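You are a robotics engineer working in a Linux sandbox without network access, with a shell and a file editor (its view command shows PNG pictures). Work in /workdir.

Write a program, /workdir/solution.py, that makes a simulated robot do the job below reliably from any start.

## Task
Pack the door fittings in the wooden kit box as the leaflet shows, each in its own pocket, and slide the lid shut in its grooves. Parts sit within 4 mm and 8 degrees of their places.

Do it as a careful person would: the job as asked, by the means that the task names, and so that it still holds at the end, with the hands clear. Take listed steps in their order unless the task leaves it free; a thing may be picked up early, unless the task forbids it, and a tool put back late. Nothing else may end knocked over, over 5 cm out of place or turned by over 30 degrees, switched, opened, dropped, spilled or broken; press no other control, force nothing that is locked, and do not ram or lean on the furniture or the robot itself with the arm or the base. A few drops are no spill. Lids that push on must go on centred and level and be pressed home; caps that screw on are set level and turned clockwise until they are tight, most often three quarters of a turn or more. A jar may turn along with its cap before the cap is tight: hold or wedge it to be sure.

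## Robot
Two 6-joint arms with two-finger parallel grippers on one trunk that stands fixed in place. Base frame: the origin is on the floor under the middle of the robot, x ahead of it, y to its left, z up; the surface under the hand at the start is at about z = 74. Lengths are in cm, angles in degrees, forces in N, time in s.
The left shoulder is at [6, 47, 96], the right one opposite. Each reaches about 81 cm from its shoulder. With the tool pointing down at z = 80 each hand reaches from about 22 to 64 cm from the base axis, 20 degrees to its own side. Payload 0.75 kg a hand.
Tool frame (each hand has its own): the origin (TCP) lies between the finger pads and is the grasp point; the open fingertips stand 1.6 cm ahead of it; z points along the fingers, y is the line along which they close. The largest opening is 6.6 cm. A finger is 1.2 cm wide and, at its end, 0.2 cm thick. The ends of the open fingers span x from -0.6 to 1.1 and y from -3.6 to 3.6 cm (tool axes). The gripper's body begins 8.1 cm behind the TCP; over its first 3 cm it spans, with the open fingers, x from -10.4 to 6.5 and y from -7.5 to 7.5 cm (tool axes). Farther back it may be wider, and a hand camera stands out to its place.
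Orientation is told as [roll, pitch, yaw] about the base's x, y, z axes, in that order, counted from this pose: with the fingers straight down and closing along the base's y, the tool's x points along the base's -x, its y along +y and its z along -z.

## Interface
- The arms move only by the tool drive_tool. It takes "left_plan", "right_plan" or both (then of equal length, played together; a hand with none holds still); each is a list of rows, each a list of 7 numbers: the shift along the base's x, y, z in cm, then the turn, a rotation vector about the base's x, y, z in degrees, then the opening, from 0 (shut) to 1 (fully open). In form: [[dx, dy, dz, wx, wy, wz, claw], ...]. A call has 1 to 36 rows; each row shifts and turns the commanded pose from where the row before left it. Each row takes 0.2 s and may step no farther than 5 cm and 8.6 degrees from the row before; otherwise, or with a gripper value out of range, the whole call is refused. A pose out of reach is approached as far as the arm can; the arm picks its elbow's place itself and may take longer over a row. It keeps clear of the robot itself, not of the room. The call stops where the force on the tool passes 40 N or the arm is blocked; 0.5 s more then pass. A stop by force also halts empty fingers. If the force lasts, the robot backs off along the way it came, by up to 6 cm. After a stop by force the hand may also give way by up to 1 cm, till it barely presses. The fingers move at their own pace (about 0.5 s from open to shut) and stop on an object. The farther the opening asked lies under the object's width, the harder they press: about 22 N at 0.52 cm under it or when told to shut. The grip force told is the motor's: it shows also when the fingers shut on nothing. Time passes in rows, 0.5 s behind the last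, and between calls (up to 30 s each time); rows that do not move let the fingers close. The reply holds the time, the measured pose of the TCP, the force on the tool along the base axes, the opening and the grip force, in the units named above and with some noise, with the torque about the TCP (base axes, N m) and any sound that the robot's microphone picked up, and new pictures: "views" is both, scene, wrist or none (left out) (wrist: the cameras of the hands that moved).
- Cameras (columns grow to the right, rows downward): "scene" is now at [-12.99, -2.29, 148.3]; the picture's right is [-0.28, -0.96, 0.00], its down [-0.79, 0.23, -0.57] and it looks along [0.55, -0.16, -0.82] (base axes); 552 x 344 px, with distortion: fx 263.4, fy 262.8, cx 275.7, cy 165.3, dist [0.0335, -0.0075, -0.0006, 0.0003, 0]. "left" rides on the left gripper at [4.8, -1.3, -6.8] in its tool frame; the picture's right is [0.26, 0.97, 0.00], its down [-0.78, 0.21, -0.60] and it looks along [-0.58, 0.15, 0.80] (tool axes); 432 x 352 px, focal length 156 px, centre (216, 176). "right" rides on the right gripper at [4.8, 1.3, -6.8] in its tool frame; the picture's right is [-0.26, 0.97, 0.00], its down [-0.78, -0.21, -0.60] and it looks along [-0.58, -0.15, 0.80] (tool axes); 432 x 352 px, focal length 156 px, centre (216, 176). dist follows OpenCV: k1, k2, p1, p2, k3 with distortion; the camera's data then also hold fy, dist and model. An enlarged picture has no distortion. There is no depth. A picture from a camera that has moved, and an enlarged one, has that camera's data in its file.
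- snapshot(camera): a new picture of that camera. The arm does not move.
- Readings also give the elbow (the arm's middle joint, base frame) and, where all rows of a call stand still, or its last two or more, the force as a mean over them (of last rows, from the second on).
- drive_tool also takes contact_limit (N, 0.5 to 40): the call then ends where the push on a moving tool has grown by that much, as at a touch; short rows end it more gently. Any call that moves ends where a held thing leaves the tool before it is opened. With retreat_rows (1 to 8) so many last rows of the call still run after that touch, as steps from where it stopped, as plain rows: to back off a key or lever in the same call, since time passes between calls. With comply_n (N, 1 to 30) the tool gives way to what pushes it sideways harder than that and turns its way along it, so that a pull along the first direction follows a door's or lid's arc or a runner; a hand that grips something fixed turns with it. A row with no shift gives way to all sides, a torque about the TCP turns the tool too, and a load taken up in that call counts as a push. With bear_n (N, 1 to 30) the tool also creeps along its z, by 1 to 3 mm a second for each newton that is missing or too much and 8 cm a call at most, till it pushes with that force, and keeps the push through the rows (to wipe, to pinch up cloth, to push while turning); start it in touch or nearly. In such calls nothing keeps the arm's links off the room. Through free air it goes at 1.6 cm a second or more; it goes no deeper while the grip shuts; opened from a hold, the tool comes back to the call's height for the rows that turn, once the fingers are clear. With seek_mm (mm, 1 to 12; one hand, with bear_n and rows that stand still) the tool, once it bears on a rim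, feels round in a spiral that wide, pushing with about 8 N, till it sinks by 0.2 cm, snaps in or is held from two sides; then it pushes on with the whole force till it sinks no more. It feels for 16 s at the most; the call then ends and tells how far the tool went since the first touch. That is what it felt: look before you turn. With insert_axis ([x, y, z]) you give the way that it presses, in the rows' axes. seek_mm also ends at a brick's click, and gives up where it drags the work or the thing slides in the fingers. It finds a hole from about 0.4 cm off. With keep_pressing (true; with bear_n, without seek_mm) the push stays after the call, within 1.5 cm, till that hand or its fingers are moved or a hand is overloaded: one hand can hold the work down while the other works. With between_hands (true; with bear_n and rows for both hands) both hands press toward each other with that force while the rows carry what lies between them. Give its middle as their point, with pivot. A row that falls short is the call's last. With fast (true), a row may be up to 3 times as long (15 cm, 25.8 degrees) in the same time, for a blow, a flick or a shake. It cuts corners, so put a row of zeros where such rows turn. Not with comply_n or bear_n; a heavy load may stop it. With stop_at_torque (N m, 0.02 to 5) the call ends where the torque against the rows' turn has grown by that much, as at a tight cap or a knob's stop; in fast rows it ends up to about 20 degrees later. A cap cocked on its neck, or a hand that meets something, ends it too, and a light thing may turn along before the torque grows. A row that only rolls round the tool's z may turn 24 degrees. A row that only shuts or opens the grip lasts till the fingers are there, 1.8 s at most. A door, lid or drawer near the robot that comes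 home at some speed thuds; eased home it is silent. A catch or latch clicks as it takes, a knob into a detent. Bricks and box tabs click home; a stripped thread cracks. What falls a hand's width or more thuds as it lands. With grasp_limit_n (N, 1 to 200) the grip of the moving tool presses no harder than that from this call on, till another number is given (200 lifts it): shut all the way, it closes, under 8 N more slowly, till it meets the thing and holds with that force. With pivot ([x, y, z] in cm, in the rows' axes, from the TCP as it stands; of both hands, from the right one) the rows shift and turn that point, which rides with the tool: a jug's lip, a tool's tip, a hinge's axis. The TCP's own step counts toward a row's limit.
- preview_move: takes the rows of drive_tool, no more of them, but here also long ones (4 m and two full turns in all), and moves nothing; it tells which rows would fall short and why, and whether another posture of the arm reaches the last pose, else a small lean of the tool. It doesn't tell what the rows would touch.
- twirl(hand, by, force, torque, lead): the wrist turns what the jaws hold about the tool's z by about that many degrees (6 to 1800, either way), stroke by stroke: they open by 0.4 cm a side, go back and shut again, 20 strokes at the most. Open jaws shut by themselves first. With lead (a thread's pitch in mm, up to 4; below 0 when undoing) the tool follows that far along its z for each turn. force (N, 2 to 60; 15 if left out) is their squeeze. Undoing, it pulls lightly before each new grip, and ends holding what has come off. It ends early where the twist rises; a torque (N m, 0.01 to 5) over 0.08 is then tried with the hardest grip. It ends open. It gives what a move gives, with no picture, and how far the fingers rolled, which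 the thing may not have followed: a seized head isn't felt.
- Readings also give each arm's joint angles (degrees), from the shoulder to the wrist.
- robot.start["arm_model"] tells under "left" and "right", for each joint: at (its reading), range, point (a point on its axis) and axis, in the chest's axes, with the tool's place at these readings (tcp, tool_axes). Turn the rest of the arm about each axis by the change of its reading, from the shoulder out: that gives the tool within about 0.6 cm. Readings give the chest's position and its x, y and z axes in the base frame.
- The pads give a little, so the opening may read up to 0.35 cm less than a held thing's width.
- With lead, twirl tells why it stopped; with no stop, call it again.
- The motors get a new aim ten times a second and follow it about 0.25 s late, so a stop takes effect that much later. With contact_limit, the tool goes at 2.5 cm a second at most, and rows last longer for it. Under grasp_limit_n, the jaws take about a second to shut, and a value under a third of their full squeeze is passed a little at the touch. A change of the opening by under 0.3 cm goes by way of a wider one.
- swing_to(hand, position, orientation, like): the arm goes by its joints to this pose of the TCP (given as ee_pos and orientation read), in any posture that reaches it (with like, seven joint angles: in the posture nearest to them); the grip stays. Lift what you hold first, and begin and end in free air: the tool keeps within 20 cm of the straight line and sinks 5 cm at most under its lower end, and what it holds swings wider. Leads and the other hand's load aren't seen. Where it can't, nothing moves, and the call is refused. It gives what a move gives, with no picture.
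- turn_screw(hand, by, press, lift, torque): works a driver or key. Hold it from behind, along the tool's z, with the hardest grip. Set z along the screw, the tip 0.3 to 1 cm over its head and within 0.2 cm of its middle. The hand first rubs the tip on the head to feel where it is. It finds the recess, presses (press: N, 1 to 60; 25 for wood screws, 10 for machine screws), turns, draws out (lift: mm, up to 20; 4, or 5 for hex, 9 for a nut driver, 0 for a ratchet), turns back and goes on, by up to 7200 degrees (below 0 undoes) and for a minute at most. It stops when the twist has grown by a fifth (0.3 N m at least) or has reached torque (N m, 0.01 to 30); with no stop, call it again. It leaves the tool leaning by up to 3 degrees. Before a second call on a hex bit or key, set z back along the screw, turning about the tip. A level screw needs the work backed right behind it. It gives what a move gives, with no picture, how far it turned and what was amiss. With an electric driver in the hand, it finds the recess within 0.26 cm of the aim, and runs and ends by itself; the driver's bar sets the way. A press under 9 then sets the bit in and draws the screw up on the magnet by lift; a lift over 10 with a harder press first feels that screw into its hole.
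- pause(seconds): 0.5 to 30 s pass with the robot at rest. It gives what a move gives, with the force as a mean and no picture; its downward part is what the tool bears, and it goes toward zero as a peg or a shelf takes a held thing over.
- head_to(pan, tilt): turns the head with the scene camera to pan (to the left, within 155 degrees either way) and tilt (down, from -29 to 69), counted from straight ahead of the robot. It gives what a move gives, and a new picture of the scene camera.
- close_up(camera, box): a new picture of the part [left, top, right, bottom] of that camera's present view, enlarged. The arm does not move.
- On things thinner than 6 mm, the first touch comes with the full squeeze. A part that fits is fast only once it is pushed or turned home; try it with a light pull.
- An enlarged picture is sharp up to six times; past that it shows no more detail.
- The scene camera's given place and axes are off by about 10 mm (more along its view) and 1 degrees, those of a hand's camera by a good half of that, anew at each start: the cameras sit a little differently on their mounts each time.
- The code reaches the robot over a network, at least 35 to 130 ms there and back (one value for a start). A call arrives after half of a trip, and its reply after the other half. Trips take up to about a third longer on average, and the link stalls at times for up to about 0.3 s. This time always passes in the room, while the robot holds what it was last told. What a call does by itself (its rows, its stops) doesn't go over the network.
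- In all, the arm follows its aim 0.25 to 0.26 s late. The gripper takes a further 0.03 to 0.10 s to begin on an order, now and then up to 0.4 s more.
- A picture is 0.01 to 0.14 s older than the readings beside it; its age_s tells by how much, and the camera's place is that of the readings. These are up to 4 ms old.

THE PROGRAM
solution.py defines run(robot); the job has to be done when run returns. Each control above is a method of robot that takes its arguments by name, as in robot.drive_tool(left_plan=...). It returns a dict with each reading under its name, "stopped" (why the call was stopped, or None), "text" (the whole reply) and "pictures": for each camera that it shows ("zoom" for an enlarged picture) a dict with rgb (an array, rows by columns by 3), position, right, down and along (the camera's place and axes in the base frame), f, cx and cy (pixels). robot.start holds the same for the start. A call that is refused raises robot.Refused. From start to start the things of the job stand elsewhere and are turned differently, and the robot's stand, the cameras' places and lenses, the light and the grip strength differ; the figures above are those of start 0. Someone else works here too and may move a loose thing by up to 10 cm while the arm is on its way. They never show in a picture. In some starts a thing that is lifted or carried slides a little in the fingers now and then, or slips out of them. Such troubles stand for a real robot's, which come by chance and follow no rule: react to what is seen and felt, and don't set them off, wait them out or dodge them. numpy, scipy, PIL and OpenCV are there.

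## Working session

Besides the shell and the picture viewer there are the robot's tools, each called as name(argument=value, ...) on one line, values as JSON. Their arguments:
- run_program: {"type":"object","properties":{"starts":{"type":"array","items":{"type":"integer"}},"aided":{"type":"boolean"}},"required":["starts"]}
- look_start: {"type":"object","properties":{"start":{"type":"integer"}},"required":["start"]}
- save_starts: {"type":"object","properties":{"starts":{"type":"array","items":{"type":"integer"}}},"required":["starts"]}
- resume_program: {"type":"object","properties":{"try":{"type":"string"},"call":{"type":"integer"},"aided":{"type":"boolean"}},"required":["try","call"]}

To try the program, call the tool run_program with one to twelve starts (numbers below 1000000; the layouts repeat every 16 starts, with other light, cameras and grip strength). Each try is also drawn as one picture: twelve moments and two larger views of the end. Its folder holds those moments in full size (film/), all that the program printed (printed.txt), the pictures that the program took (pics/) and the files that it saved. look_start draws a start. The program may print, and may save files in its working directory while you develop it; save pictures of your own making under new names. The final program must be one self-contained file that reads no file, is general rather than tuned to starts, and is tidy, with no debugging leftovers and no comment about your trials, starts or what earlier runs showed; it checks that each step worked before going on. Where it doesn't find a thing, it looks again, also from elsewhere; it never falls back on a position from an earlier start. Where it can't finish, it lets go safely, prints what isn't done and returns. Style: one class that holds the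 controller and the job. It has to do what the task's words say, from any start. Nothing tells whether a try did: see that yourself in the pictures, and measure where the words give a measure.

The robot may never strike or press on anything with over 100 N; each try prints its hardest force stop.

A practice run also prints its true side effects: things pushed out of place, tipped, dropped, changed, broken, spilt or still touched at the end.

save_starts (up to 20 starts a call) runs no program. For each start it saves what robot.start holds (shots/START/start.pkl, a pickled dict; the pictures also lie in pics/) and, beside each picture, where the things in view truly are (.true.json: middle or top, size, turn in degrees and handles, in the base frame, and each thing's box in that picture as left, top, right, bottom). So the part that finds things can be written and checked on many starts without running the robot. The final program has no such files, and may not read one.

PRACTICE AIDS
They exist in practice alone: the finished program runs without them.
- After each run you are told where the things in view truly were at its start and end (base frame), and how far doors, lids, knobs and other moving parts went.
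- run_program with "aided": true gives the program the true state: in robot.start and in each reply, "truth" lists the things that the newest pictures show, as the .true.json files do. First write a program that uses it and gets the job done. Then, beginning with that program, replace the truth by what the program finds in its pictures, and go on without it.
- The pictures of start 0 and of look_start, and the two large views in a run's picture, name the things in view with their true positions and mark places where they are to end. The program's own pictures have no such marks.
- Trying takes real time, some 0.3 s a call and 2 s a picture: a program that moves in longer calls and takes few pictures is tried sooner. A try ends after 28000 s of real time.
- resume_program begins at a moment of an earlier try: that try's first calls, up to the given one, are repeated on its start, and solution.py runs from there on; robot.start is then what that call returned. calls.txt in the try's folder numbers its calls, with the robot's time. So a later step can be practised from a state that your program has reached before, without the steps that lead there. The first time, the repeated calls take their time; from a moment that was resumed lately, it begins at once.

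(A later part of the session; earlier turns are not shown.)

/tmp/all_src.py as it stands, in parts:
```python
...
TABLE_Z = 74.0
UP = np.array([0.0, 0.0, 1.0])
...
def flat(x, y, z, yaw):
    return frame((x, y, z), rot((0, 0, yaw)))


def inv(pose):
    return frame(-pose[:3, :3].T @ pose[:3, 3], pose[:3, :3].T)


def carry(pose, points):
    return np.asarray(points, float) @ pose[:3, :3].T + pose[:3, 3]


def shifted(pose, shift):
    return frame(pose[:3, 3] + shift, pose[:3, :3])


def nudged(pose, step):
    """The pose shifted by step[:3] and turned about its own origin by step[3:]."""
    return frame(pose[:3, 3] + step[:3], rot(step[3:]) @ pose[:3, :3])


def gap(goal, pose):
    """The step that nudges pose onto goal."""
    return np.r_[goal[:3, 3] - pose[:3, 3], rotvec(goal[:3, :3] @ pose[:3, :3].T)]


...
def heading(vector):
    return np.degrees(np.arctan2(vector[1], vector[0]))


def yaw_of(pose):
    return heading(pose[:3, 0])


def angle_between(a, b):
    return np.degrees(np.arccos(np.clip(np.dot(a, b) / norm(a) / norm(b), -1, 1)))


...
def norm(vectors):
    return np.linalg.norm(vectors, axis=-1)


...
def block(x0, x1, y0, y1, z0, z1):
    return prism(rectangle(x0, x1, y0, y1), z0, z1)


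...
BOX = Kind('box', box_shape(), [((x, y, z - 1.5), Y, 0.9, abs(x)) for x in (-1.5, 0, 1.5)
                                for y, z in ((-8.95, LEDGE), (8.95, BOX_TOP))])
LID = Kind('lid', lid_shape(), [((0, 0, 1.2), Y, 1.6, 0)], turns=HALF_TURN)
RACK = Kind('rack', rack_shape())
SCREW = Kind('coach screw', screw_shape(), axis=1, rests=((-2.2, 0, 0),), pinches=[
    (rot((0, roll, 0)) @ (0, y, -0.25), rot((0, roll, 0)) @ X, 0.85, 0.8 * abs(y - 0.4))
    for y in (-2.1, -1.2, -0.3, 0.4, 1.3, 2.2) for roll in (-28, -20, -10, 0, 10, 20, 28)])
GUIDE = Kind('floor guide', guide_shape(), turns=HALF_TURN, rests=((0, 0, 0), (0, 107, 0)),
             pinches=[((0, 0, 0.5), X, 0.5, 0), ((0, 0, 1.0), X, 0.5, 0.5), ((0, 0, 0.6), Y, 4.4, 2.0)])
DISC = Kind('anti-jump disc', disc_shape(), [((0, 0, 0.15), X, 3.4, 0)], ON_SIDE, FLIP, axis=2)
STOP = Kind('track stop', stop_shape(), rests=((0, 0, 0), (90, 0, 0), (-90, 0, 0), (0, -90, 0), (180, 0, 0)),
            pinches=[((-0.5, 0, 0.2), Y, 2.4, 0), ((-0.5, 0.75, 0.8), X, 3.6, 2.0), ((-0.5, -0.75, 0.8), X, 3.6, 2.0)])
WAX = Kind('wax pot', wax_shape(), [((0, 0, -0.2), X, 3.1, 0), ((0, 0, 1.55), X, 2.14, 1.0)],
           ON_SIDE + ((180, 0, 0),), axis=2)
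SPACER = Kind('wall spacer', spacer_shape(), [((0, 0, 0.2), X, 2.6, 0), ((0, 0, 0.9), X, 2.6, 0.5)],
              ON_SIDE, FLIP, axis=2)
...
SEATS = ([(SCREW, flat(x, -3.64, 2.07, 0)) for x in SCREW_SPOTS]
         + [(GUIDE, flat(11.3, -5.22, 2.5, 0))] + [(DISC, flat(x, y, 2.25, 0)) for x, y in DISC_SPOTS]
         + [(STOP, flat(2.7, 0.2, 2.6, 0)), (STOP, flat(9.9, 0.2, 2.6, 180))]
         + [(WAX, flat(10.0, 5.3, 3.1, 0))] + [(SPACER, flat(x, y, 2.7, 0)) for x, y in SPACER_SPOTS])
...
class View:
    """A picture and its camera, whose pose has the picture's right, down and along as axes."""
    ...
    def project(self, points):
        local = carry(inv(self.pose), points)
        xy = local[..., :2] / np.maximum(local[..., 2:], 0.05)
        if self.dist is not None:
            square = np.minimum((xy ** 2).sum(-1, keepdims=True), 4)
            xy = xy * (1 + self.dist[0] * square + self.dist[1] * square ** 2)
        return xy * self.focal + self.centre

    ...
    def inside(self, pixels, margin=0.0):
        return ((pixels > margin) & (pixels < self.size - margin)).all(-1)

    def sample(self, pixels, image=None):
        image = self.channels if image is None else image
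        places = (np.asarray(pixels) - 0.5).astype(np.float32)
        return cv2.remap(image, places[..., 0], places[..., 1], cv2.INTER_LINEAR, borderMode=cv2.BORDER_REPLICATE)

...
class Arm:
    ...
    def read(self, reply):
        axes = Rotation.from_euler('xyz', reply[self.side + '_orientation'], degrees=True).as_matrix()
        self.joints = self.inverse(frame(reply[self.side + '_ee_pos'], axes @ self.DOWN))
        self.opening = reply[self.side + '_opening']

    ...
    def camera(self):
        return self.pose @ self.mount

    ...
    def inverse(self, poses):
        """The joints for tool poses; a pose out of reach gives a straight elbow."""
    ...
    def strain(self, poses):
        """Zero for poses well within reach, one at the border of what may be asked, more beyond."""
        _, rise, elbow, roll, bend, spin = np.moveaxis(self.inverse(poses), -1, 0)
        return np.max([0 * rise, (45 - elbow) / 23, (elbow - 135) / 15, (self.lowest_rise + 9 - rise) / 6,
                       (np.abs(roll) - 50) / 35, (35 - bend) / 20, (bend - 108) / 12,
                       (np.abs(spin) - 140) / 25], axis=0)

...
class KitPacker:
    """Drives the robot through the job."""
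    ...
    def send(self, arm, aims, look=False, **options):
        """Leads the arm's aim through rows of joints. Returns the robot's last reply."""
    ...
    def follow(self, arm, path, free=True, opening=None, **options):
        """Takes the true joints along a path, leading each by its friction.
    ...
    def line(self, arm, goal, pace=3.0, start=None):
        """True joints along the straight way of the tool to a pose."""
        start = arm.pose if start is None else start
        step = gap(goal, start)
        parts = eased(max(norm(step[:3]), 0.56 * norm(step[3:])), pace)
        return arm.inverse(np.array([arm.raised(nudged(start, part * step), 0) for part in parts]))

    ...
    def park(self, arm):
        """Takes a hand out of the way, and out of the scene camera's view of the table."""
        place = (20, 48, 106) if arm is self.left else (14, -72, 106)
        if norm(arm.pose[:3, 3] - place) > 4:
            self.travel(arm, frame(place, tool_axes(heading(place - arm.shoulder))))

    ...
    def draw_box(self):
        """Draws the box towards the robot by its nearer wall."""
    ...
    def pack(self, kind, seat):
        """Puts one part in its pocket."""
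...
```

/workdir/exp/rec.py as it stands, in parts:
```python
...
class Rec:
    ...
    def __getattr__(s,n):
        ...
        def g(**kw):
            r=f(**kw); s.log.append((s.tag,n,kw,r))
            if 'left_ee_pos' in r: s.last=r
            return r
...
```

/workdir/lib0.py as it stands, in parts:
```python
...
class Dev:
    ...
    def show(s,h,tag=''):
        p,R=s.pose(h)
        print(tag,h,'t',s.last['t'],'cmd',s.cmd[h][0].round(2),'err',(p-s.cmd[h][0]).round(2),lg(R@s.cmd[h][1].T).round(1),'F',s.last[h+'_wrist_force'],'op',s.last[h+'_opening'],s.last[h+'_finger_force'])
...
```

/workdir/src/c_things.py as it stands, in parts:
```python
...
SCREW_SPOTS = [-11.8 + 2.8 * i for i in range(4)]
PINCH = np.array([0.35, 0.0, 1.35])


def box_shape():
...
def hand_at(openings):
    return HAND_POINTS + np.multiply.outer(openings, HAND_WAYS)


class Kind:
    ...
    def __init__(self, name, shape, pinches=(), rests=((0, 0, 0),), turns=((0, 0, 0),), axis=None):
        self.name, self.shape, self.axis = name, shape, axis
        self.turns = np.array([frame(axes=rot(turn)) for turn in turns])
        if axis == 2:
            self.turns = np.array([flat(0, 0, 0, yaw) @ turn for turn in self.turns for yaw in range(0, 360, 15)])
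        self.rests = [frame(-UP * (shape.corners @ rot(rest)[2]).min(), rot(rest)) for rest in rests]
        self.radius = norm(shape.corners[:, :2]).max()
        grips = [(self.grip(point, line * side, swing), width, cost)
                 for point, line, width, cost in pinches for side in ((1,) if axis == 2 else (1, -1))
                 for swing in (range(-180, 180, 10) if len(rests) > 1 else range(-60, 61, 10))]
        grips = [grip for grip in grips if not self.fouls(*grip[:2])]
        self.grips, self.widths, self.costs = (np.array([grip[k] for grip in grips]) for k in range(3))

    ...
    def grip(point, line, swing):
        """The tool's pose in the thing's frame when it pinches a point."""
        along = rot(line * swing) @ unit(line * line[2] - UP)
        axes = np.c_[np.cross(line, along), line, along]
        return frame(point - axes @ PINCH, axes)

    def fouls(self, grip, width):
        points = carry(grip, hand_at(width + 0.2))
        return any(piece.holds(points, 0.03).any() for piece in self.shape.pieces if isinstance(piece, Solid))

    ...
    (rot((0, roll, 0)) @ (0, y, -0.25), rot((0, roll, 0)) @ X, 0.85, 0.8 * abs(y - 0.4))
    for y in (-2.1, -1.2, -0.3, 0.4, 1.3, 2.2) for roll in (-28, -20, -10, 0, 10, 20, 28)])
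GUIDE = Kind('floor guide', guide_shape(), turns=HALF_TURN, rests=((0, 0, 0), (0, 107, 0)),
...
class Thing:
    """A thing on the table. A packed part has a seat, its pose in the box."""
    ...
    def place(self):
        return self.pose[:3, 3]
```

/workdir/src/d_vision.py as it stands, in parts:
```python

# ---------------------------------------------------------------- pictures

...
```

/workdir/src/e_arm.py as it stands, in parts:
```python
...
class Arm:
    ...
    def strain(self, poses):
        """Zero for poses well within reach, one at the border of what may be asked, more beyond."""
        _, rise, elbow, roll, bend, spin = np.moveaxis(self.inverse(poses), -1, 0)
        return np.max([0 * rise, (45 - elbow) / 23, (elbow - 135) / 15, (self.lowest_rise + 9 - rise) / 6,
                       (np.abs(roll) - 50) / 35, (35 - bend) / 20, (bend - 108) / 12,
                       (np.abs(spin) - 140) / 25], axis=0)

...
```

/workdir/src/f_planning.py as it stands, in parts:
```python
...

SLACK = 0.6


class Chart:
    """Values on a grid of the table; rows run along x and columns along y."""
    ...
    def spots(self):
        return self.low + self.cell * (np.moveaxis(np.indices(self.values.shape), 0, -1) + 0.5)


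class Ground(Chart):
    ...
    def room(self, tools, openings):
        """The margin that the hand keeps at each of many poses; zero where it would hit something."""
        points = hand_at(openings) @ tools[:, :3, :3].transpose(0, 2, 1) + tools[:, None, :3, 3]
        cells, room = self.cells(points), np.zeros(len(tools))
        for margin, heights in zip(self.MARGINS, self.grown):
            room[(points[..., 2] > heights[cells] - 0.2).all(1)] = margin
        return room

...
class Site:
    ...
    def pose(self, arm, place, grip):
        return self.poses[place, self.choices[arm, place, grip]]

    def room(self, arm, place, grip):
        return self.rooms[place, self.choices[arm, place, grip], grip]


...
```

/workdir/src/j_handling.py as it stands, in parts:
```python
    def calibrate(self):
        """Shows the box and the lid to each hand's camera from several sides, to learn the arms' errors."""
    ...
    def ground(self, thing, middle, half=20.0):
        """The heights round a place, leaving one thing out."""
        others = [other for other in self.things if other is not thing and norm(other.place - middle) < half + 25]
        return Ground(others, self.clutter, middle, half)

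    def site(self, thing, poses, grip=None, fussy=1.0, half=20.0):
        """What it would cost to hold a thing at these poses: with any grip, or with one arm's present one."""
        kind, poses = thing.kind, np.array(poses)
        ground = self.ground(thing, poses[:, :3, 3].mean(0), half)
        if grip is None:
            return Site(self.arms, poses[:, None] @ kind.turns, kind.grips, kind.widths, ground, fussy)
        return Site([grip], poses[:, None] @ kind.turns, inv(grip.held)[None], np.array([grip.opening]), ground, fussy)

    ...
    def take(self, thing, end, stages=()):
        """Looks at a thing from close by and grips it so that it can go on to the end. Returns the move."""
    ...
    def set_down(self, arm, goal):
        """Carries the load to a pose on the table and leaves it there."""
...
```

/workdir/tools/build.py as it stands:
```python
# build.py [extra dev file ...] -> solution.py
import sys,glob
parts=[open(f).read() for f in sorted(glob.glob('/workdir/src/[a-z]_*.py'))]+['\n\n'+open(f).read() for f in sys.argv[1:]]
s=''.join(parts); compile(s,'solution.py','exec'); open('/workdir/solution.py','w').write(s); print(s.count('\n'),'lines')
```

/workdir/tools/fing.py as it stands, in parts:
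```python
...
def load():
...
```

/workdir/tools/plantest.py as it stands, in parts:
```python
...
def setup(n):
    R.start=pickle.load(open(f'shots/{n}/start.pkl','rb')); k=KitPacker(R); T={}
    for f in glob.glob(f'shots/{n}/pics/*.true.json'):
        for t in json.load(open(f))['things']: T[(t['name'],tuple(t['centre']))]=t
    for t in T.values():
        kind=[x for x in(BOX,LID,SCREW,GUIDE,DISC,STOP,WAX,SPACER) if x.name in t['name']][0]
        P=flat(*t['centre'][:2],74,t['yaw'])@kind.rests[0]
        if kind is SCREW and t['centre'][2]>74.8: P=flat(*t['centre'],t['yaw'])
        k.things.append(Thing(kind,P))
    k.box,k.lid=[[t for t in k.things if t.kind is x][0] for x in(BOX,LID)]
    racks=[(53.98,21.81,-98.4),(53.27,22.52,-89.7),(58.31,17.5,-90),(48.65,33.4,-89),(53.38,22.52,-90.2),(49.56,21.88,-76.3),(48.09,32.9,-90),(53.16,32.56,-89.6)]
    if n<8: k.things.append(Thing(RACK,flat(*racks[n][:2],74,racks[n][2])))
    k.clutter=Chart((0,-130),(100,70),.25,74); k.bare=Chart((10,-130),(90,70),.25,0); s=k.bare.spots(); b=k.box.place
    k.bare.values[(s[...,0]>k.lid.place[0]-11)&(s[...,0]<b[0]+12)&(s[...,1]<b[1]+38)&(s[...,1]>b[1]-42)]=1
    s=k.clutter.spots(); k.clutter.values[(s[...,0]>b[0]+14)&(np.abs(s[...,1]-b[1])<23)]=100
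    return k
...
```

```bash
cd /workdir && cat > /tmp/t.py <<'E'
__name__='x'; exec(open('/workdir/tools/plantest.py').read())
for n,kind in((2,SCREW),(9,STOP),(12,SCREW)):
    k=setup(n); D=lambda t:min(norm(t.place[:2]-a.shoulder[:2]) for a in k.arms); t=max([t for t in k.things if t.kind is kind],key=D); a=min(k.arms,key=lambda a:norm(t.place-a.shoulder))
    print(n,t.place,yaw_of(t.pose),'bearing',heading(t.place-a.shoulder),D(t),'box',k.box.place)
    tools=t.pose@kind.grips; s=a.strain(tools); tilt=np.degrees(np.arccos(-tools[:,2,2])); ok=(s<1)&(tilt<62); k.things.remove(k.box)
    print(ok.sum(),k.ground(t,t.place).room(tools[ok],kind.widths[ok]+.6)[:12],tilt[ok][:12])
E
python3 /tmp/t.py
```

```text
2 [68.3  16.7  74.59] 72.0 bearing -25.932240176497494 69.24183200927023 box [ 64.5 -10.9  74. ]
102 [0. 0. 0. 0. 0. 0. 0. 0. 0. 0. 0. 0.] [52.9  52.9  42.2  42.2  43.18 46.   46.   49.37 54.96 54.96 52.9  43.18]
9 [ 72.9 -17.4  75.8] -10.999999999999998 bearing 23.871054964743927 73.16898386611639 box [58.2  7.2 74. ]
0 [] []
12 [67.3  12.3  74.59] -48.00000000000001 bearing -29.505755087977093 70.434977816423 box [ 59.5 -11.7  74. ]
0 [] []/tmp/t.py:5: RuntimeWarning: invalid value encountered in arccos
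  tools=t.pose@kind.grips; s=a.strain(tools); tilt=np.degrees(np.arccos(-tools[:,2,2])); ok=(s<1)&(tilt<62); k.things.remove(k.box)
```

```bash
cd /workdir && sed -i 's/<23)\]=100/<20)]=100/' tools/plantest.py && cat > /tmp/t.py <<'E'
__name__='x'; exec(open('/workdir/tools/plantest.py').read())
for n,kind in((2,SCREW),(9,STOP),(12,SCREW)):
    k=setup(n); D=lambda t:min(norm(t.place[:2]-a.shoulder[:2]) for a in k.arms); t=max([t for t in k.things if t.kind is kind],key=D); a=min(k.arms,key=lambda a:norm(t.place-a.shoulder)); k.things.remove(k.box); k.things.remove(k.lid)
    print(n,a.upper,a.fore,a.hand)
    for skew in(0,15,-15,30,-30):
        tools=nudged(t.pose,np.r_[np.zeros(5),skew])@kind.grips; s=a.strain(tools); tilt=np.degrees(np.arccos(np.clip(-tools[:,2,2],-1,1))); ok=(s<1)&(tilt<62)
        w=norm(tools[:,:3,3]-a.hand*tools[:,:3,2]-a.shoulder); w[tilt>62]=99
        r=k.ground(t,t.place).room(tools[ok],kind.widths[ok]+.6+abs(skew)/12) if ok.any() else np.zeros(0)
        print('  ',skew,ok.sum(),(r>0).sum(),w.min().round(1),a.inverse(tools[w.argmin()]),tilt[ok][r>0][:6])
E
python3 /tmp/t.py
```

```text
2 30.58592650223302 30.004123050007646 19.981463910334494
   0 102 5 50.6 [ -23.83   21.98   66.9  -139.67   12.36  -58.71] [33.59 32.2  32.2  32.2  32.2 ]
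   15 89 4 50.3 [-28.    21.51  67.83 165.95  14.13 -22.34] [32.2 32.2 32.2 32.2]
   -15 98 3 50.6 [-28.37  21.92  66.76 135.76  12.88  61.85] [32.2 42.2 32.2]
   30 78 0 51.8 [-33.76  19.18  62.37 110.44  22.17  20.32] []
   -30 83 2 50.2 [ -24.21   21.56   67.94 -170.17   14.02   25.78] [32.2 32.2]
9 30.585413189950533 29.995883050845492 19.972055477591685
   0 0 0 59.3 [ 34.65   2.42  23.76 -68.38  41.77 -90.9 ] []
   15 0 0 56.4 [ 30.6   11.42  42.94 -86.84  22.85 -79.38] []
   -15 0 0 60.0 [12.08 -0.49 16.49 64.7  48.94 93.19] []
   30 0 0 55.0 [  25.59   14.52   49.71 -131.26    7.6   -45.18] []
   -30 0 0 56.7 [15.88 11.34 41.41 81.69 28.57 81.38] []
12 30.588355627591362 30.001288305671146 19.972388440043918
   0 0 0 59.2 [-34.34   8.66  24.35  16.26  44.7  -90.48] []
   15 0 0 60.5 [-30.57   0.     5.22  -3.68  56.91  93.12] []
   -15 9 0 56.8 [ -37.93   13.77   40.96   48.83   32.63 -110.87] []
   30 0 0 59.8 [-24.83   5.75  18.19 -11.52  48.85 -89.5 ] []
   -30 41 0 54.2 [-40.34  13.72  52.91  98.32  32.26  28.4 ] []
```

```bash
cd /workdir && python3 - <<'E'
s=open('src/e_arm.py').read()
s=s.replace("""(self.lowest_rise + 9 - rise) / 6,
                       (np.abs(roll) - 50) / 35, (35 - bend) / 20,""","""(self.lowest_rise + 7.3 - rise) / 6,
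                       (np.abs(roll) - 50) / 50, (35 - bend) / 23,""")
open('src/e_arm.py','w').write(s)
s=open('src/c_things.py').read()
s=s.replace("""        grips = [grip for grip in grips if not self.fouls(*grip[:2])]
""","""        if axis == 1:
            grips = [(shifted(grip, -grip[:3, 2] * sunk), width, cost + 4 * sunk) for grip, width, cost in grips
                     if (sunk := self.sunk(grip, width)) < 0.5]
        grips = [grip for grip in grips if not self.fouls(*grip[:2])]
""")
s=s.replace("""    def fouls(self""","""    def sunk(self, grip, width):
        \"\"\"How far a grip must draw back for the fingertips just to touch the table.\"\"\"
        tool = self.rests[0] @ grip
        return max((carry(tool, hand_at(width + SLACK))[:, 2].min() + 0.17) / tool[2, 2], 0)

    def fouls(self""")
s=s.replace("PINCH = np.array([0.35, 0.0, 1.35])\n","PINCH = np.array([0.35, 0.0, 1.35])\nSLACK = 0.6\n")
s=s.replace("(-28, -20, -10, 0, 10, 20, 28)","(-35, -28, -20, -10, 0, 10, 20, 28, 35)")
open('src/c_things.py','w').write(s)
s=open('src/f_planning.py').read()
s=s.replace("SLACK = 0.6\n\n\n","")
open('src/f_planning.py','w').write(s)
E
export OMP_NUM_THREADS=1; python3 tools/plantest.py 2 9 12 1 0
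```

```text
2 box [ 64.5 -10.9]->[38.5 -0.9] ['pacer', 'screw'] r2/19 | scr:l8/27 scr:l2/2 scr:l7/32 scr:NONE gui:r8/29 dis:r0/0 dis:r0/0 sto:r1/0 sto:r1/0 pot:r2/9 spa:l4/19 spa:l0/0 spa:l1/9 spa:l8/29 3s
9 box [58.2  7.2]->[35.   4.2] [] l1/9 | scr:l5/19 scr:l1/2 scr:l1/2 scr:l2/12 gui:r1/0 dis:r1/9 dis:r1/9 sto:r1/0 sto:r25/50>(44,-23),r1/0 pot:r1/0 spa:l4/19 spa:l0/0 spa:l1/0 spa:l3/20 2s
12 box [ 59.5 -11.7]->[35.  -8.7] [] r1/0 | scr:l6/20 scr:l0/2 scr:l1/2 scr:l23/35>(50,14),l1/7 gui:r1/0 dis:r0/0 dis:r1/0 sto:r1/0 sto:r2/9 pot:r1/0 spa:l4/9 spa:l2/9 spa:r4/9 spa:l7/29 4s
1 box [61.1 -4.4]->[35.  -4.4] [] r3/19 | scr:l21/29>(53,0),r8/23 scr:l12/29 scr:l16/17>(42,27),l7/23 scr:l15/20>(42,27),l4/24 gui:r19/29>(52,-0),l7/19 dis:r0/0 dis:r2/19 sto:r1/0 sto:r2/9 pot:r2/9 spa:l9/29 spa:l6/29 spa:l1/9 spa:l1/0 11s
0 box [59.1 -4.6]->[35.  -4.6] [] r3/19 | scr:l5/20 scr:l1/2 scr:l4/22 scr:l6/0 gui:r3/19 dis:r0/0 dis:r0/0 sto:r1/0 sto:r1/0 pot:r5/19 spa:l4/19 spa:l1/0 spa:l2/9 spa:l5/19 2s
```

```bash
cd /workdir && cat > src/i_survey.py <<'E'

    def overview(self, pan=0):
        """A sharp view of the work table, pieced together from enlarged pictures of the scene camera."""
        picture = self.robot.head_to(pan=pan, tilt=50)['pictures']['scene']
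        wide = View(picture)
        pixels = np.clip(wide.project(block(22, 80, -54, 50, TABLE_Z, TABLE_Z + 4)), 0, wide.size)
        (left, top), (right, bottom) = pixels.min(0), pixels.max(0)
        focal, size = 3 * wide.focal[0], 3 * wide.size
        grid = (np.moveaxis(np.indices(size[::-1])[::-1], 0, -1) + 0.5 - size / 2) / focal
        points = carry(wide.pose, np.dstack([grid, np.ones(size[::-1])]))
        rgb = wide.sample(wide.project(points), wide.rgb)
        columns, rows = np.linspace(left, right, 3), np.linspace(top, bottom, 3)
        for x0, x1 in zip(columns, columns[1:]):
            for y0, y1 in zip(rows, rows[1:]):
                box = np.clip([x0 - 3, y0 - 3, x1 + 3, y1 + 3], 0, np.tile(wide.size, 2))
                reply = self.robot.close_up(camera='scene', box=[int(edge) for edge in box])
                tile = View(reply['pictures']['zoom'], wide.pose)
                pixels = grid * tile.focal + tile.centre
                shown = tile.inside(pixels, 2)
                rgb[shown] = tile.sample(pixels, tile.rgb)[shown]
        return View({'rgb': rgb, 'f': focal, 'cx': size[0] / 2, 'cy': size[1] / 2}, wide.pose)
E
cat > exp/dev.py <<'E'
import pickle, time, json, os, io, traceback
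np.set_printoptions(suppress=True,precision=2,linewidth=190)
CFG=json.load(open('/workdir/dev.json'))
OUT=open('out.txt','w'); os.makedirs('dbg',exist_ok=True)
class Rec:
    def __init__(s,robot): s.r=robot; s.start=robot.start; s.Refused=robot.Refused; s.log=[]; s.n=0; s.last=robot.start; s.truth=robot.start.get('truth')
    def __getattr__(s,n):
        f=getattr(s.r,n)
        def g(**kw):
            r=f(**kw); s.n+=1; s.log.append((s.n,n,kw,{k:v for k,v in r.items() if k!='pictures'}))
            if 'left_ee_pos' in r: s.last=r
            if r.get('truth'): s.truth=r['truth']
            if r['stopped']: say('  STOP',r['stopped'])
            return r
        return g
R=None
def say(*a): print(f"[{R.n} {R.last['t']:.0f}]",*a,file=OUT); OUT.flush()
KINDS=[BOX,LID,RACK,SCREW,GUIDE,DISC,STOP,WAX,SPACER]
class PK(pickle.Pickler):
    def persistent_id(s,o):
        if isinstance(o,Kind): return ('k',KINDS.index(o))
        if isinstance(o,type) and globals().get(o.__name__) is o and o.__module__==__name__: return ('c',o.__name__)
class UP_(pickle.Unpickler):
    def persistent_load(s,p): return KINDS[p[1]] if p[0]=='k' else globals()[p[1]]
def small(v): return dict({k:x for k,x in v.picture.items() if k!='rgb'},rgb=np.clip(v.rgb+.5,0,255).astype(np.uint8)),v.pose
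_Fit=Fit; FITS=[0]
class Fit(_Fit):
    def __init__(s,views,shape,guess,spread,others=(),**kw):
        t0=time.process_time(); super().__init__(views,shape,guess,spread,others,**kw); FITS[0]+=1
        name=lambda sh:next((KINDS.index(k) for k in KINDS if k.shape is sh),None)
        n=name(shape); s.tag=f"{R.n:03d}_{FITS[0]:03d}_{'fingers' if n is None else KINDS[n].name.split()[-1]}"
        if CFG.get('fits',1) and views[0].size[0]<600:
            op=lambda sh:2*sh.pieces[0].corners[:,1].min()
            pickle.dump(([small(v) for v in views],n if n is not None else float(op(shape)),guess,s.spread,[(name(sh) if name(sh) is not None else float(op(sh)),p) for sh,p in others],s.pose),open(f'dbg/{s.tag}.pkl','wb'))
            say('    fit',s.tag,f'{s.share:.2f}',s.found,gap(s.pose,guess))
def kind_of(t): return [x for x in KINDS if x.name in t['name']][0]
def checkpoint(k,*extra):
    PK(open(f'dbg/ck{R.n}.pkl','wb')).dump(({a:b for a,b in k.__dict__.items() if a not in('robot','picture')},extra)); say('CK',R.n,*[e for e in extra if isinstance(e,(str,int))])
def traced(name,show=None):
    f=getattr(KitPacker,name)
    def g(self,*a,**kw):
        r=f(self,*a,**kw)
        if show: say('  '+name,show(self,r,*a))
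        return r
    setattr(KitPacker,name,g)
tilt=lambda T:int(angle_between(T[:3,2],-UP))
traced('grip',lambda s,r,arm,th,seen,m:f"{th.kind.name} at {th.place} {arm.side} cost {m.cost:.1f} tilt {tilt(arm.pose)} final {m.final} op {m.opening:.1f}->{arm.opening} held-plan {gap(arm.held,inv(m.grip))}")
traced('settle',lambda s,r,arm,goal,*a:f"{r} miss(tool) {gap(goal,arm.pose)[:3]@goal[:3,:3]} {gap(goal,arm.pose)[3:]}")
_ov=KitPacker.overview
def _overview(self,*a):
    v=_ov(self,*a); p,pose=small(v); cv2.imwrite(f'dbg/over{R.n}.png',p.pop('rgb')[:,:,::-1]); pickle.dump((p,pose),open(f'dbg/over{R.n}.pkl','wb')); return v
KitPacker.overview=_overview
def true_of(k,thing):
    T=[t for t in (R.truth or []) if kind_of(t) is thing.kind]
    return min(T,key=lambda t:norm(np.array(t['centre'])-thing.place)) if T else None
def resume(k):
    d,extra=UP_(open(CFG['ck'],'rb')).load(); k.__dict__.update(d); R.n=int(CFG['ck'].split('ck')[-1][:-4]); return extra
def run(robot):
    global R
    R=Rec(robot); t0=time.time()
    try: main(R)
    except BaseException: say(traceback.format_exc()[-900:]); print('EXC',traceback.format_exc()[-150:])
    finally: pickle.dump(R.log,open('dbg/log.pkl','wb')); say('END real',round(time.time()-t0),'cpu',round(time.process_time()))
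E
cat > exp/e4.py <<'E'
RACKS={59.1:(53.98,21.81,-98.4),61.1:(53.27,22.52,-89.7),64.5:(58.31,17.5,-90),55.8:(48.65,33.4,-89),58.9:(53.38,22.52,-90.2),60.8:(49.56,21.88,-76.3),54.5:(48.09,32.9,-90),58.0:(53.16,32.56,-89.6)}
def aided_survey(k):
    k.overview()
    for t in R.truth:
        kind=kind_of(t); P=flat(*t['centre'][:2],74,t['yaw'])@kind.rests[0]
        if kind is SCREW and t['centre'][2]>74.8: P=flat(*t['centre'],t['yaw'])
        k.things.append(Thing(kind,P))
    k.box,k.lid=[[t for t in k.things if t.kind is x][0] for x in(BOX,LID)]
    r=RACKS.get(round(k.box.place[0],1))
    if r: k.things.append(Thing(RACK,flat(*r[:2],74,r[2])))
    k.clutter=Chart((0,-130),(100,70),.25,74); k.bare=Chart((10,-130),(90,70),.25,0); s=k.bare.spots(); b=k.box.place
    k.bare.values[(s[...,0]>k.lid.place[0]-11)&(s[...,0]<b[0]+12)&(s[...,1]<b[1]+38)&(s[...,1]>b[1]-42)]=1
    s=k.clutter.spots(); k.clutter.values[(s[...,0]>b[0]+14)&(np.abs(s[...,1]-b[1])<20)]=100
def insert(self,arm,tool,depth):
    checkpoint(self,'insert',arm.side,tool,depth); mode=CFG.get('mode',0)
    rel=lambda:gap(arm.pose,tool)
    say('  hover',rel())
    above=shifted(tool,UP*(depth+.3))
    self.follow(arm,np.vstack([self.line(arm,above,1.0),self.line(arm,shifted(tool,-.1*UP),.5,above)]),free=False); say('  land',rel(),R.last[arm.side+'_wrist_force'])
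    for i in range(3):
        if rel()[2]<.3: break
        r=self.send(arm,np.array([arm.aim]*2),bear_n=6,seek_mm=3,insert_axis=[0,0,-1]); say('  seek',rel(),r['text'][:260].replace('\n',' '))
KitPacker.insert=insert
def main(R):
    k=KitPacker(R); first=0
    if CFG.get('ck'): first=resume(k)[1]
    else:
        for a in k.arms: k.park(a)
        aided_survey(k); b=k.box.place.copy(); e=k.lid.place[0]-11
        k.calibrate(); say('cal',k.calibration.errors,k.box.place,k.lid.place)
        m=k.take(k.lid,k.site(k.lid,[flat(e+4,b[1]-77,74,-90)],half=32)); k.set_down(m.arm,m.goal)
        k.draw_box(); say('box',k.box.place,yaw_of(k.box.pose),true_of(k,k.box))
        for a in k.arms: k.park(a)
        k.overview()
    for i,(kind,seat) in list(enumerate(SEATS))[first:]:
        checkpoint(k,'pack',i); k.pack(kind,seat)
        th=[t for t in k.things if t.seat is seat][0]; t=true_of(k,th); bx=true_of(k,k.box)
        if t and bx: say('RESULT',kind.name,carry(inv(flat(*bx['centre'][:2],74,bx['yaw'])),t['centre'])-seat[:3,3],t['yaw']-bx['yaw'],t['tilt'])
    for a in k.arms: k.park(a)
    checkpoint(k,'lid',14); k.overview()
E
echo '{}' > dev.json; python3 tools/build.py exp/dev.py exp/e4.py
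```

```text
1465 lines
```

run_program(starts=[4,7], aided=true)

```text
start 4: the program ran to its end; ended at 227 s after 88 calls; force stops 1, the hardest at 40 N; side effects: none; picture: runs/011_start4/film.png
truly, at the start (base frame, cm): wooden kit box middle [58.9, -8.4, 77.4], turned -89.0 degrees; sliding lid middle [37.5, -2.8, 75.2], turned -85.0 degrees; wall spacer middle [38.0, 28.8, 75.9], turned 13.0 degrees; wall spacer middle [37.5, 17.8, 75.9], turned 102.0 degrees; wall spacer middle [39.4, 24.0, 75.9], turned -131.0 degrees; wall spacer middle [42.2, 16.4, 75.9], turned 99.0 degrees; coach screw middle [46.4, 24.8, 74.6], turned -177.0 degrees; coach screw middle [53.2, 24.2, 76.0], turned -90.0 degrees; coach screw middle [63.0, 25.5, 74.6], turned 41.0 degrees; coach screw middle [61.4, 14.7, 74.6], turned -72.0 degrees; track stop middle [54.7, -36.0, 75.8], turned -92.0 degrees; track stop middle [38.7, -26.6, 75.8], turned -10.0 degrees; anti-jump disc middle [35.9, -37.9, 74.9], turned -142.0 degrees; anti-jump disc middle [46.0, -34.9, 74.9], turned 55.0 degrees; floor guide middle [49.7, -41.5, 75.7], turned -164.0 degrees; wax pot middle [56.5, -27.6, 76.3], turned -65.0 degrees
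truly, at the end (base frame, cm): wooden kit box middle [35.9, -2.7, 77.4], turned -91.0 degrees; sliding lid middle [31.1, -86.1, 76.4], turned -90.0 degrees; wall spacer middle [38.0, 28.8, 75.9], turned 13.0 degrees; wall spacer middle [37.5, 17.8, 75.9], turned 102.0 degrees; wall spacer middle [39.4, 24.0, 75.9], turned -131.0 degrees; wall spacer middle [42.2, 16.4, 75.9], turned 99.0 degrees; coach screw middle [32.4, 6.5, 76.0], turned -91.0 degrees; coach screw middle [32.6, 9.3, 76.0], turned -92.0 degrees; coach screw middle [32.5, 3.7, 76.0], turned -91.0 degrees; coach screw middle [61.4, 14.8, 74.6], turned -71.0 degrees; track stop middle [54.7, -36.0, 75.8], turned -92.0 degrees; track stop middle [38.7, -26.6, 75.8], turned -10.0 degrees; anti-jump disc middle [35.9, -37.9, 74.9], turned -142.0 degrees; anti-jump disc middle [46.0, -34.9, 74.9], turned 55.0 degrees; floor guide middle [49.7, -41.5, 75.7], turned -164.0 degrees; wax pot middle [56.5, -27.6, 76.3], turned -65.0 degrees
EXC olution.py", line 1238, in grip
    raise Trouble(f'the fingers missed the {thing.kind.name}')
<run_path>.Trouble: the fingers missed the coach screw

start 7: the program ran to its end; ended at 151 s after 53 calls; force stops 1, the hardest at 40 N; side effects: none; picture: runs/011_start7/film.png
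truly, at the start (base frame, cm): wooden kit box middle [58.0, 6.4, 77.4], turned -87.0 degrees; sliding lid middle [35.6, 1.2, 75.2], turned -89.0 degrees; wall spacer middle [30.9, 39.8, 75.9], turned -24.0 degrees; wall spacer middle [34.7, 28.6, 75.9], turned 160.0 degrees; wall spacer middle [33.5, 21.2, 75.9], turned 99.0 degrees; wall spacer middle [39.7, 38.4, 75.9], turned 169.0 degrees; coach screw middle [63.4, 30.8, 74.6], turned 143.0 degrees; coach screw middle [52.2, 41.4, 74.6], turned 82.0 degrees; coach screw middle [40.6, 29.7, 74.6], turned 175.0 degrees; coach screw middle [42.4, 42.8, 74.6], turned -86.0 degrees; track stop middle [56.3, -15.3, 75.8], turned 52.0 degrees; track stop middle [63.8, -18.8, 75.8], turned 162.0 degrees; anti-jump disc middle [49.0, -33.3, 74.9], turned -35.0 degrees; anti-jump disc middle [35.3, -22.4, 74.9], turned 7.0 degrees; floor guide middle [46.6, -17.5, 75.7], turned -179.0 degrees; wax pot middle [41.3, -26.3, 76.3], turned 165.0 degrees
truly, at the end (base frame, cm): wooden kit box middle [35.6, 1.7, 77.4], turned -89.0 degrees; sliding lid middle [29.3, -71.1, 76.2], turned -89.0 degrees; wall spacer middle [30.9, 39.8, 75.9], turned -24.0 degrees; wall spacer middle [34.7, 28.6, 75.9], turned 160.0 degrees; wall spacer middle [33.5, 21.2, 75.9], turned 99.0 degrees; wall spacer middle [39.7, 38.4, 75.9], turned 169.0 degrees; coach screw middle [63.4, 30.8, 74.6], turned 143.0 degrees; coach screw middle [52.2, 41.4, 74.6], turned 82.0 degrees; coach screw middle [40.6, 29.7, 74.6], turned 175.0 degrees; coach screw middle [42.4, 42.8, 74.6], turned -86.0 degrees; track stop middle [56.3, -15.3, 75.8], turned 52.0 degrees; track stop middle [63.8, -18.8, 75.8], turned 162.0 degrees; anti-jump disc middle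 [49.0, -33.3, 74.9], turned -35.0 degrees; anti-jump disc middle [35.3, -22.4, 74.9], turned 7.0 degrees; floor guide middle [46.6, -17.5, 75.7], turned -179.0 degrees; wax pot middle [41.3, -26.3, 76.3], turned 165.0 degrees
EXC  row 2 (left hand): the force on the tool passed its limit at 40 N (the readings are from after the stop); the commanded pose is now the measured one
```

```bash
cd /workdir && cut -c1-200 runs/011_start4/out.txt | grep -v '^  \|^Trace' | sed -n '22,200p'; echo; tail -22 runs/011_start7/out.txt | cut -c1-200
```

```text
[20 63]     fit 020_022_box 0.98 359 [-0.01 -0.   -0.04  0.02 -0.1  -0.  ]
[20 63]     fit 020_023_lid 1.00 314 [-0.01 -0.05 -0.03 -0.14 -0.16 -0.06]
[21 71]     fit 021_024_box 0.92 137 [ 0.11  0.07  0.11 -0.12 -0.56 -0.13]
[21 71]     fit 021_025_lid 0.97 148 [ 0.06  0.04 -0.02  0.28  0.07 -0.05]
[22 76]     fit 022_026_box 0.95 859 [ 0.01 -0.02  0.01  0.04  0.03  0.  ]
[22 76]     fit 022_027_lid 1.00 169 [ 0.03  0.08 -0.08 -0.26 -0.17 -0.16]
[23 79]     fit 023_028_box 0.92 826 [-0.07  0.07  0.14 -0.04  0.11  0.06]
[23 79]     fit 023_029_lid 0.97 275 [ 0.01  0.04  0.03 -0.02 -0.09  0.05]
[24 79]     fit 024_030_fingers 0.88 378 [-0.02 -0.   -0.1   0.12 -0.04 -0.27]
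[25 86] cal [[ 0.57  0.14  0.17 -0.73  2.51  1.    0.39 -0.67 -0.4  -0.14  0.19 -0.08]
 [ 0.16  0.3   0.41  0.17  0.58 -1.38 -0.36  0.1   0.48  0.15  0.43 -0.42]] [58.43 -8.17 74.  ] [36.97 -2.66 74.  ]
[26 94]     fit 026_031_lid 0.97 189 [ 0.05  0.12 -0.02 -0.17  0.06  0.04]
[27 97]   settle True miss(tool) [ 0.05  0.   -0.11] [ 0.28 -0.16 -0.16]
[28 98]   grip lid at [37.02 -2.54 74.  ] right cost 0.1 tilt 0 final True op 3.5->1.54 held-plan [ 0.07  0.   -0.15  0.    0.26  0.  ]
[34 120]     fit 034_032_box 0.93 600 [-0.03  0.01  0.03  0.01  0.06 -0.01]
[35 124]   settle True miss(tool) [ 0.05 -0.02  0.16] [ 0.17  0.14 -0.37]
[36 124]   grip box at [58.4  -8.16 74.  ] right cost 1.0 tilt 9 final True op 2.8->0.86 held-plan [ 0.09  0.   -0.03  0.    0.17  0.  ]
[39 132]     fit 039_033_box 0.96 443 [-0.07 -0.06  0.03  0.02  0.13 -0.29]
[39 132] box [35.41 -2.48 74.  ] -91.02430584387899 {'name': 'wooden kit box', 'centre': [35.9, -2.7, 77.4], 'size': [30.0, 18.8, 6.9], 'yaw': -91.0, 'tilt': 0, 'foot_top_z': [74.0, 80.9]}
[45 140] CK 45 pack 0
[47 147]     fit 047_034_screw 0.48 102 [-0.45  0.22  0.16  0.03 -0.03  2.22]
[48 150]   settle True miss(tool) [-0.01  0.04 -0.05] [ 0.07 -0.3   0.06]
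[49 151]   grip coach screw at [52.75 24.42 76.16] left cost 5.6 tilt 20 final True op 2.0->0.79 held-plan [ 0.02  0.   -0.06 -0.   -0.14 -0.  ]
[50 155]     fit 050_035_box 0.90 509 [-0.03 -0.15  0.11 -0.12  0.04 -0.01]
[51 155]     fit 051_036_screw 0.68 86 [-0.19  0.    0.04 -0.15 -2.19 -0.37]
[52 158]     fit 052_037_box 0.87 316 [-0.04 -0.    0.08  0.22  0.08  0.04]
[53 158]     fit 053_038_screw 0.67 76 [-0.   -0.   -0.06  0.07  0.69 -0.33]
[53 158] CK 53 insert left
[53 158]   hover [-0.07  0.13  1.24 -0.09  0.73 -0.09]
[54 161]   land [ 0.17 -0.2   0.28 -0.27 -0.2  -0.09] [-2.1, 3.6, 6.6]
[56 164] RESULT coach screw [-0.04  0.13 -0.07] -1.0 30
[56 164] CK 56 pack 1
[58 169]     fit 058_039_screw 0.84 168 [-0.67  0.07 -0.03 -0.02 -0.03  0.22]
[61 175]   settle True miss(tool) [ 0.1  -0.01  0.15] [ 0.19  0.32 -0.05]
[62 176]   grip coach screw at [45.73 24.87 74.59] left cost 0.4 tilt 2 final True op 2.8->0.79 held-plan [ 0.01  0.    0.07  0.   -0.08  0.  ]
[63 180]     fit 063_040_box 0.93 747 [ 0.01  0.07  0.08 -0.12 -0.01 -0.03]
[64 180]     fit 064_041_screw 0.69 51 [-0.01  0.02  0.04 -0.01  0.15  0.37]
[65 183]     fit 065_042_box 0.91 464 [-0.01 -0.07  0.09  0.06  0.03 -0.09]
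[66 183]     fit 066_043_screw 0.71 73 [ 0.01  0.    0.04  0.03 -0.21 -0.19]
[66 183] CK 66 insert left
[66 183]   hover [-0.03  0.09  1.31 -0.37  0.05 -0.06]
[67 186]   land [-0.03  0.09 -0.06  0.57 -0.4   0.08] [0.2, 1.4, 4.2]
[69 189] RESULT coach screw [-0.14 -0.02 -0.07] 0.0 0
[69 189] CK 69 pack 2
[71 196]     fit 071_044_screw 0.88 128 [-0.71  0.3   0.03  0.04  0.03 -0.22]
[72 199]   settle True miss(tool) [ 0.09 -0.09  0.12] [-0.02 -0.29  0.31]
[73 200]   grip coach screw at [62.29 25.8  74.59] left cost 1.1 tilt 12 final True op 2.8->0.79 held-plan [ 0.    0.    0.12  0.   -0.2   0.  ]
[74 206]     fit 074_045_box 0.96 823 [ 0.07  0.04  0.12 -0.09 -0.08  0.06]
[75 206]     fit 075_046_screw 0.76 54 [-0.07 -0.    0.01  0.05  1.3   0.23]
[76 209]     fit 076_047_box 0.95 474 [-0.06 -0.06  0.14  0.04 -0.04 -0.06]
[77 209]     fit 077_048_screw 0.82 79 [ 0.    0.01  0.03 -0.02 -0.03  0.1 ]
[77 209] CK 77 insert left
[77 209]   hover [-0.07 -0.03  1.41 -0.47 -0.38  0.01]
[78 211]   land [ 0.15  0.1   0.07  0.03 -0.08  0.16] [-6.2, 7.4, 5.5]
[80 214] RESULT coach screw [-0.14  0.13 -0.07] 0.0 1
[80 214] CK 80 pack 3
[82 219]     fit 082_049_screw 0.84 166 [-0.61  0.26  0.16 -0.06  0.24  0.42]
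[87 226]   settle False miss(tool) [0.12 0.22 0.22] [0.13 0.59 0.16]
[88 227]   STOP stopped in row 1 (left hand): the force on the tool passed its limit at 40 N (the readings are from after the stop); the commanded pose is now the measured one
[88 227] Traceback (most recent call last):
<run_path>.Trouble: the fingers missed the coach screw

[88 227] END real 236 cpu 15

[47 138] CK 47 pack 0
[49 145]     fit 049_034_screw 0.67 118 [-0.11 -0.14  0.13  0.03  0.11  0.04]
[53 151]   STOP stopped in row 2 (left hand): the force on the tool passed its limit at 40 N (the readings are from after the stop); the commanded pose is now the measured one
[53 151] (thing, end, stages)
  File "solution.py", line 1224, in take
    self.grip(arm, thing, seen, move)
    ~~~~~~~~~^^^^^^^^^^^^^^^^^^^^^^^^
  File "solution.py", line 1402, in g
    r=f(self,*a,**kw)
  File "solution.py", line 1234, in grip
    if not self.settle(arm, tool, (0.3, 0.3 * spare, 0.17)) and arm.pose[2, 3] > tool[2, 3] + 0.4:
           ~~~~~~~~~~~^^^^^^^^^^^^^^^^^^^^^^^^^^^^^^^^^^^^^
  File "solution.py", line 1402, in g
    r=f(self,*a,**kw)
  File "solution.py", line 1024, in settle
    self.follow(arm, self.line(arm, goal, 1.5), free=norm(miss[:3]) < 0.5)
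    ~~~~~~~~~~~^^^^^^^^^^^^^^^^^^^^^^^^^^^^^^^^^^^^^^^^^^^^^^^^^^^^^^^^^^^
  File "solution.py", line 984, in follow
    raise Trouble(stopped)
<run_path>.Trouble: stopped in row 2 (left hand): the force on the tool passed its limit at 40 N (the readings are from after the stop); the commanded pose is now the measured one

[53 151] END real 149 cpu 12
```

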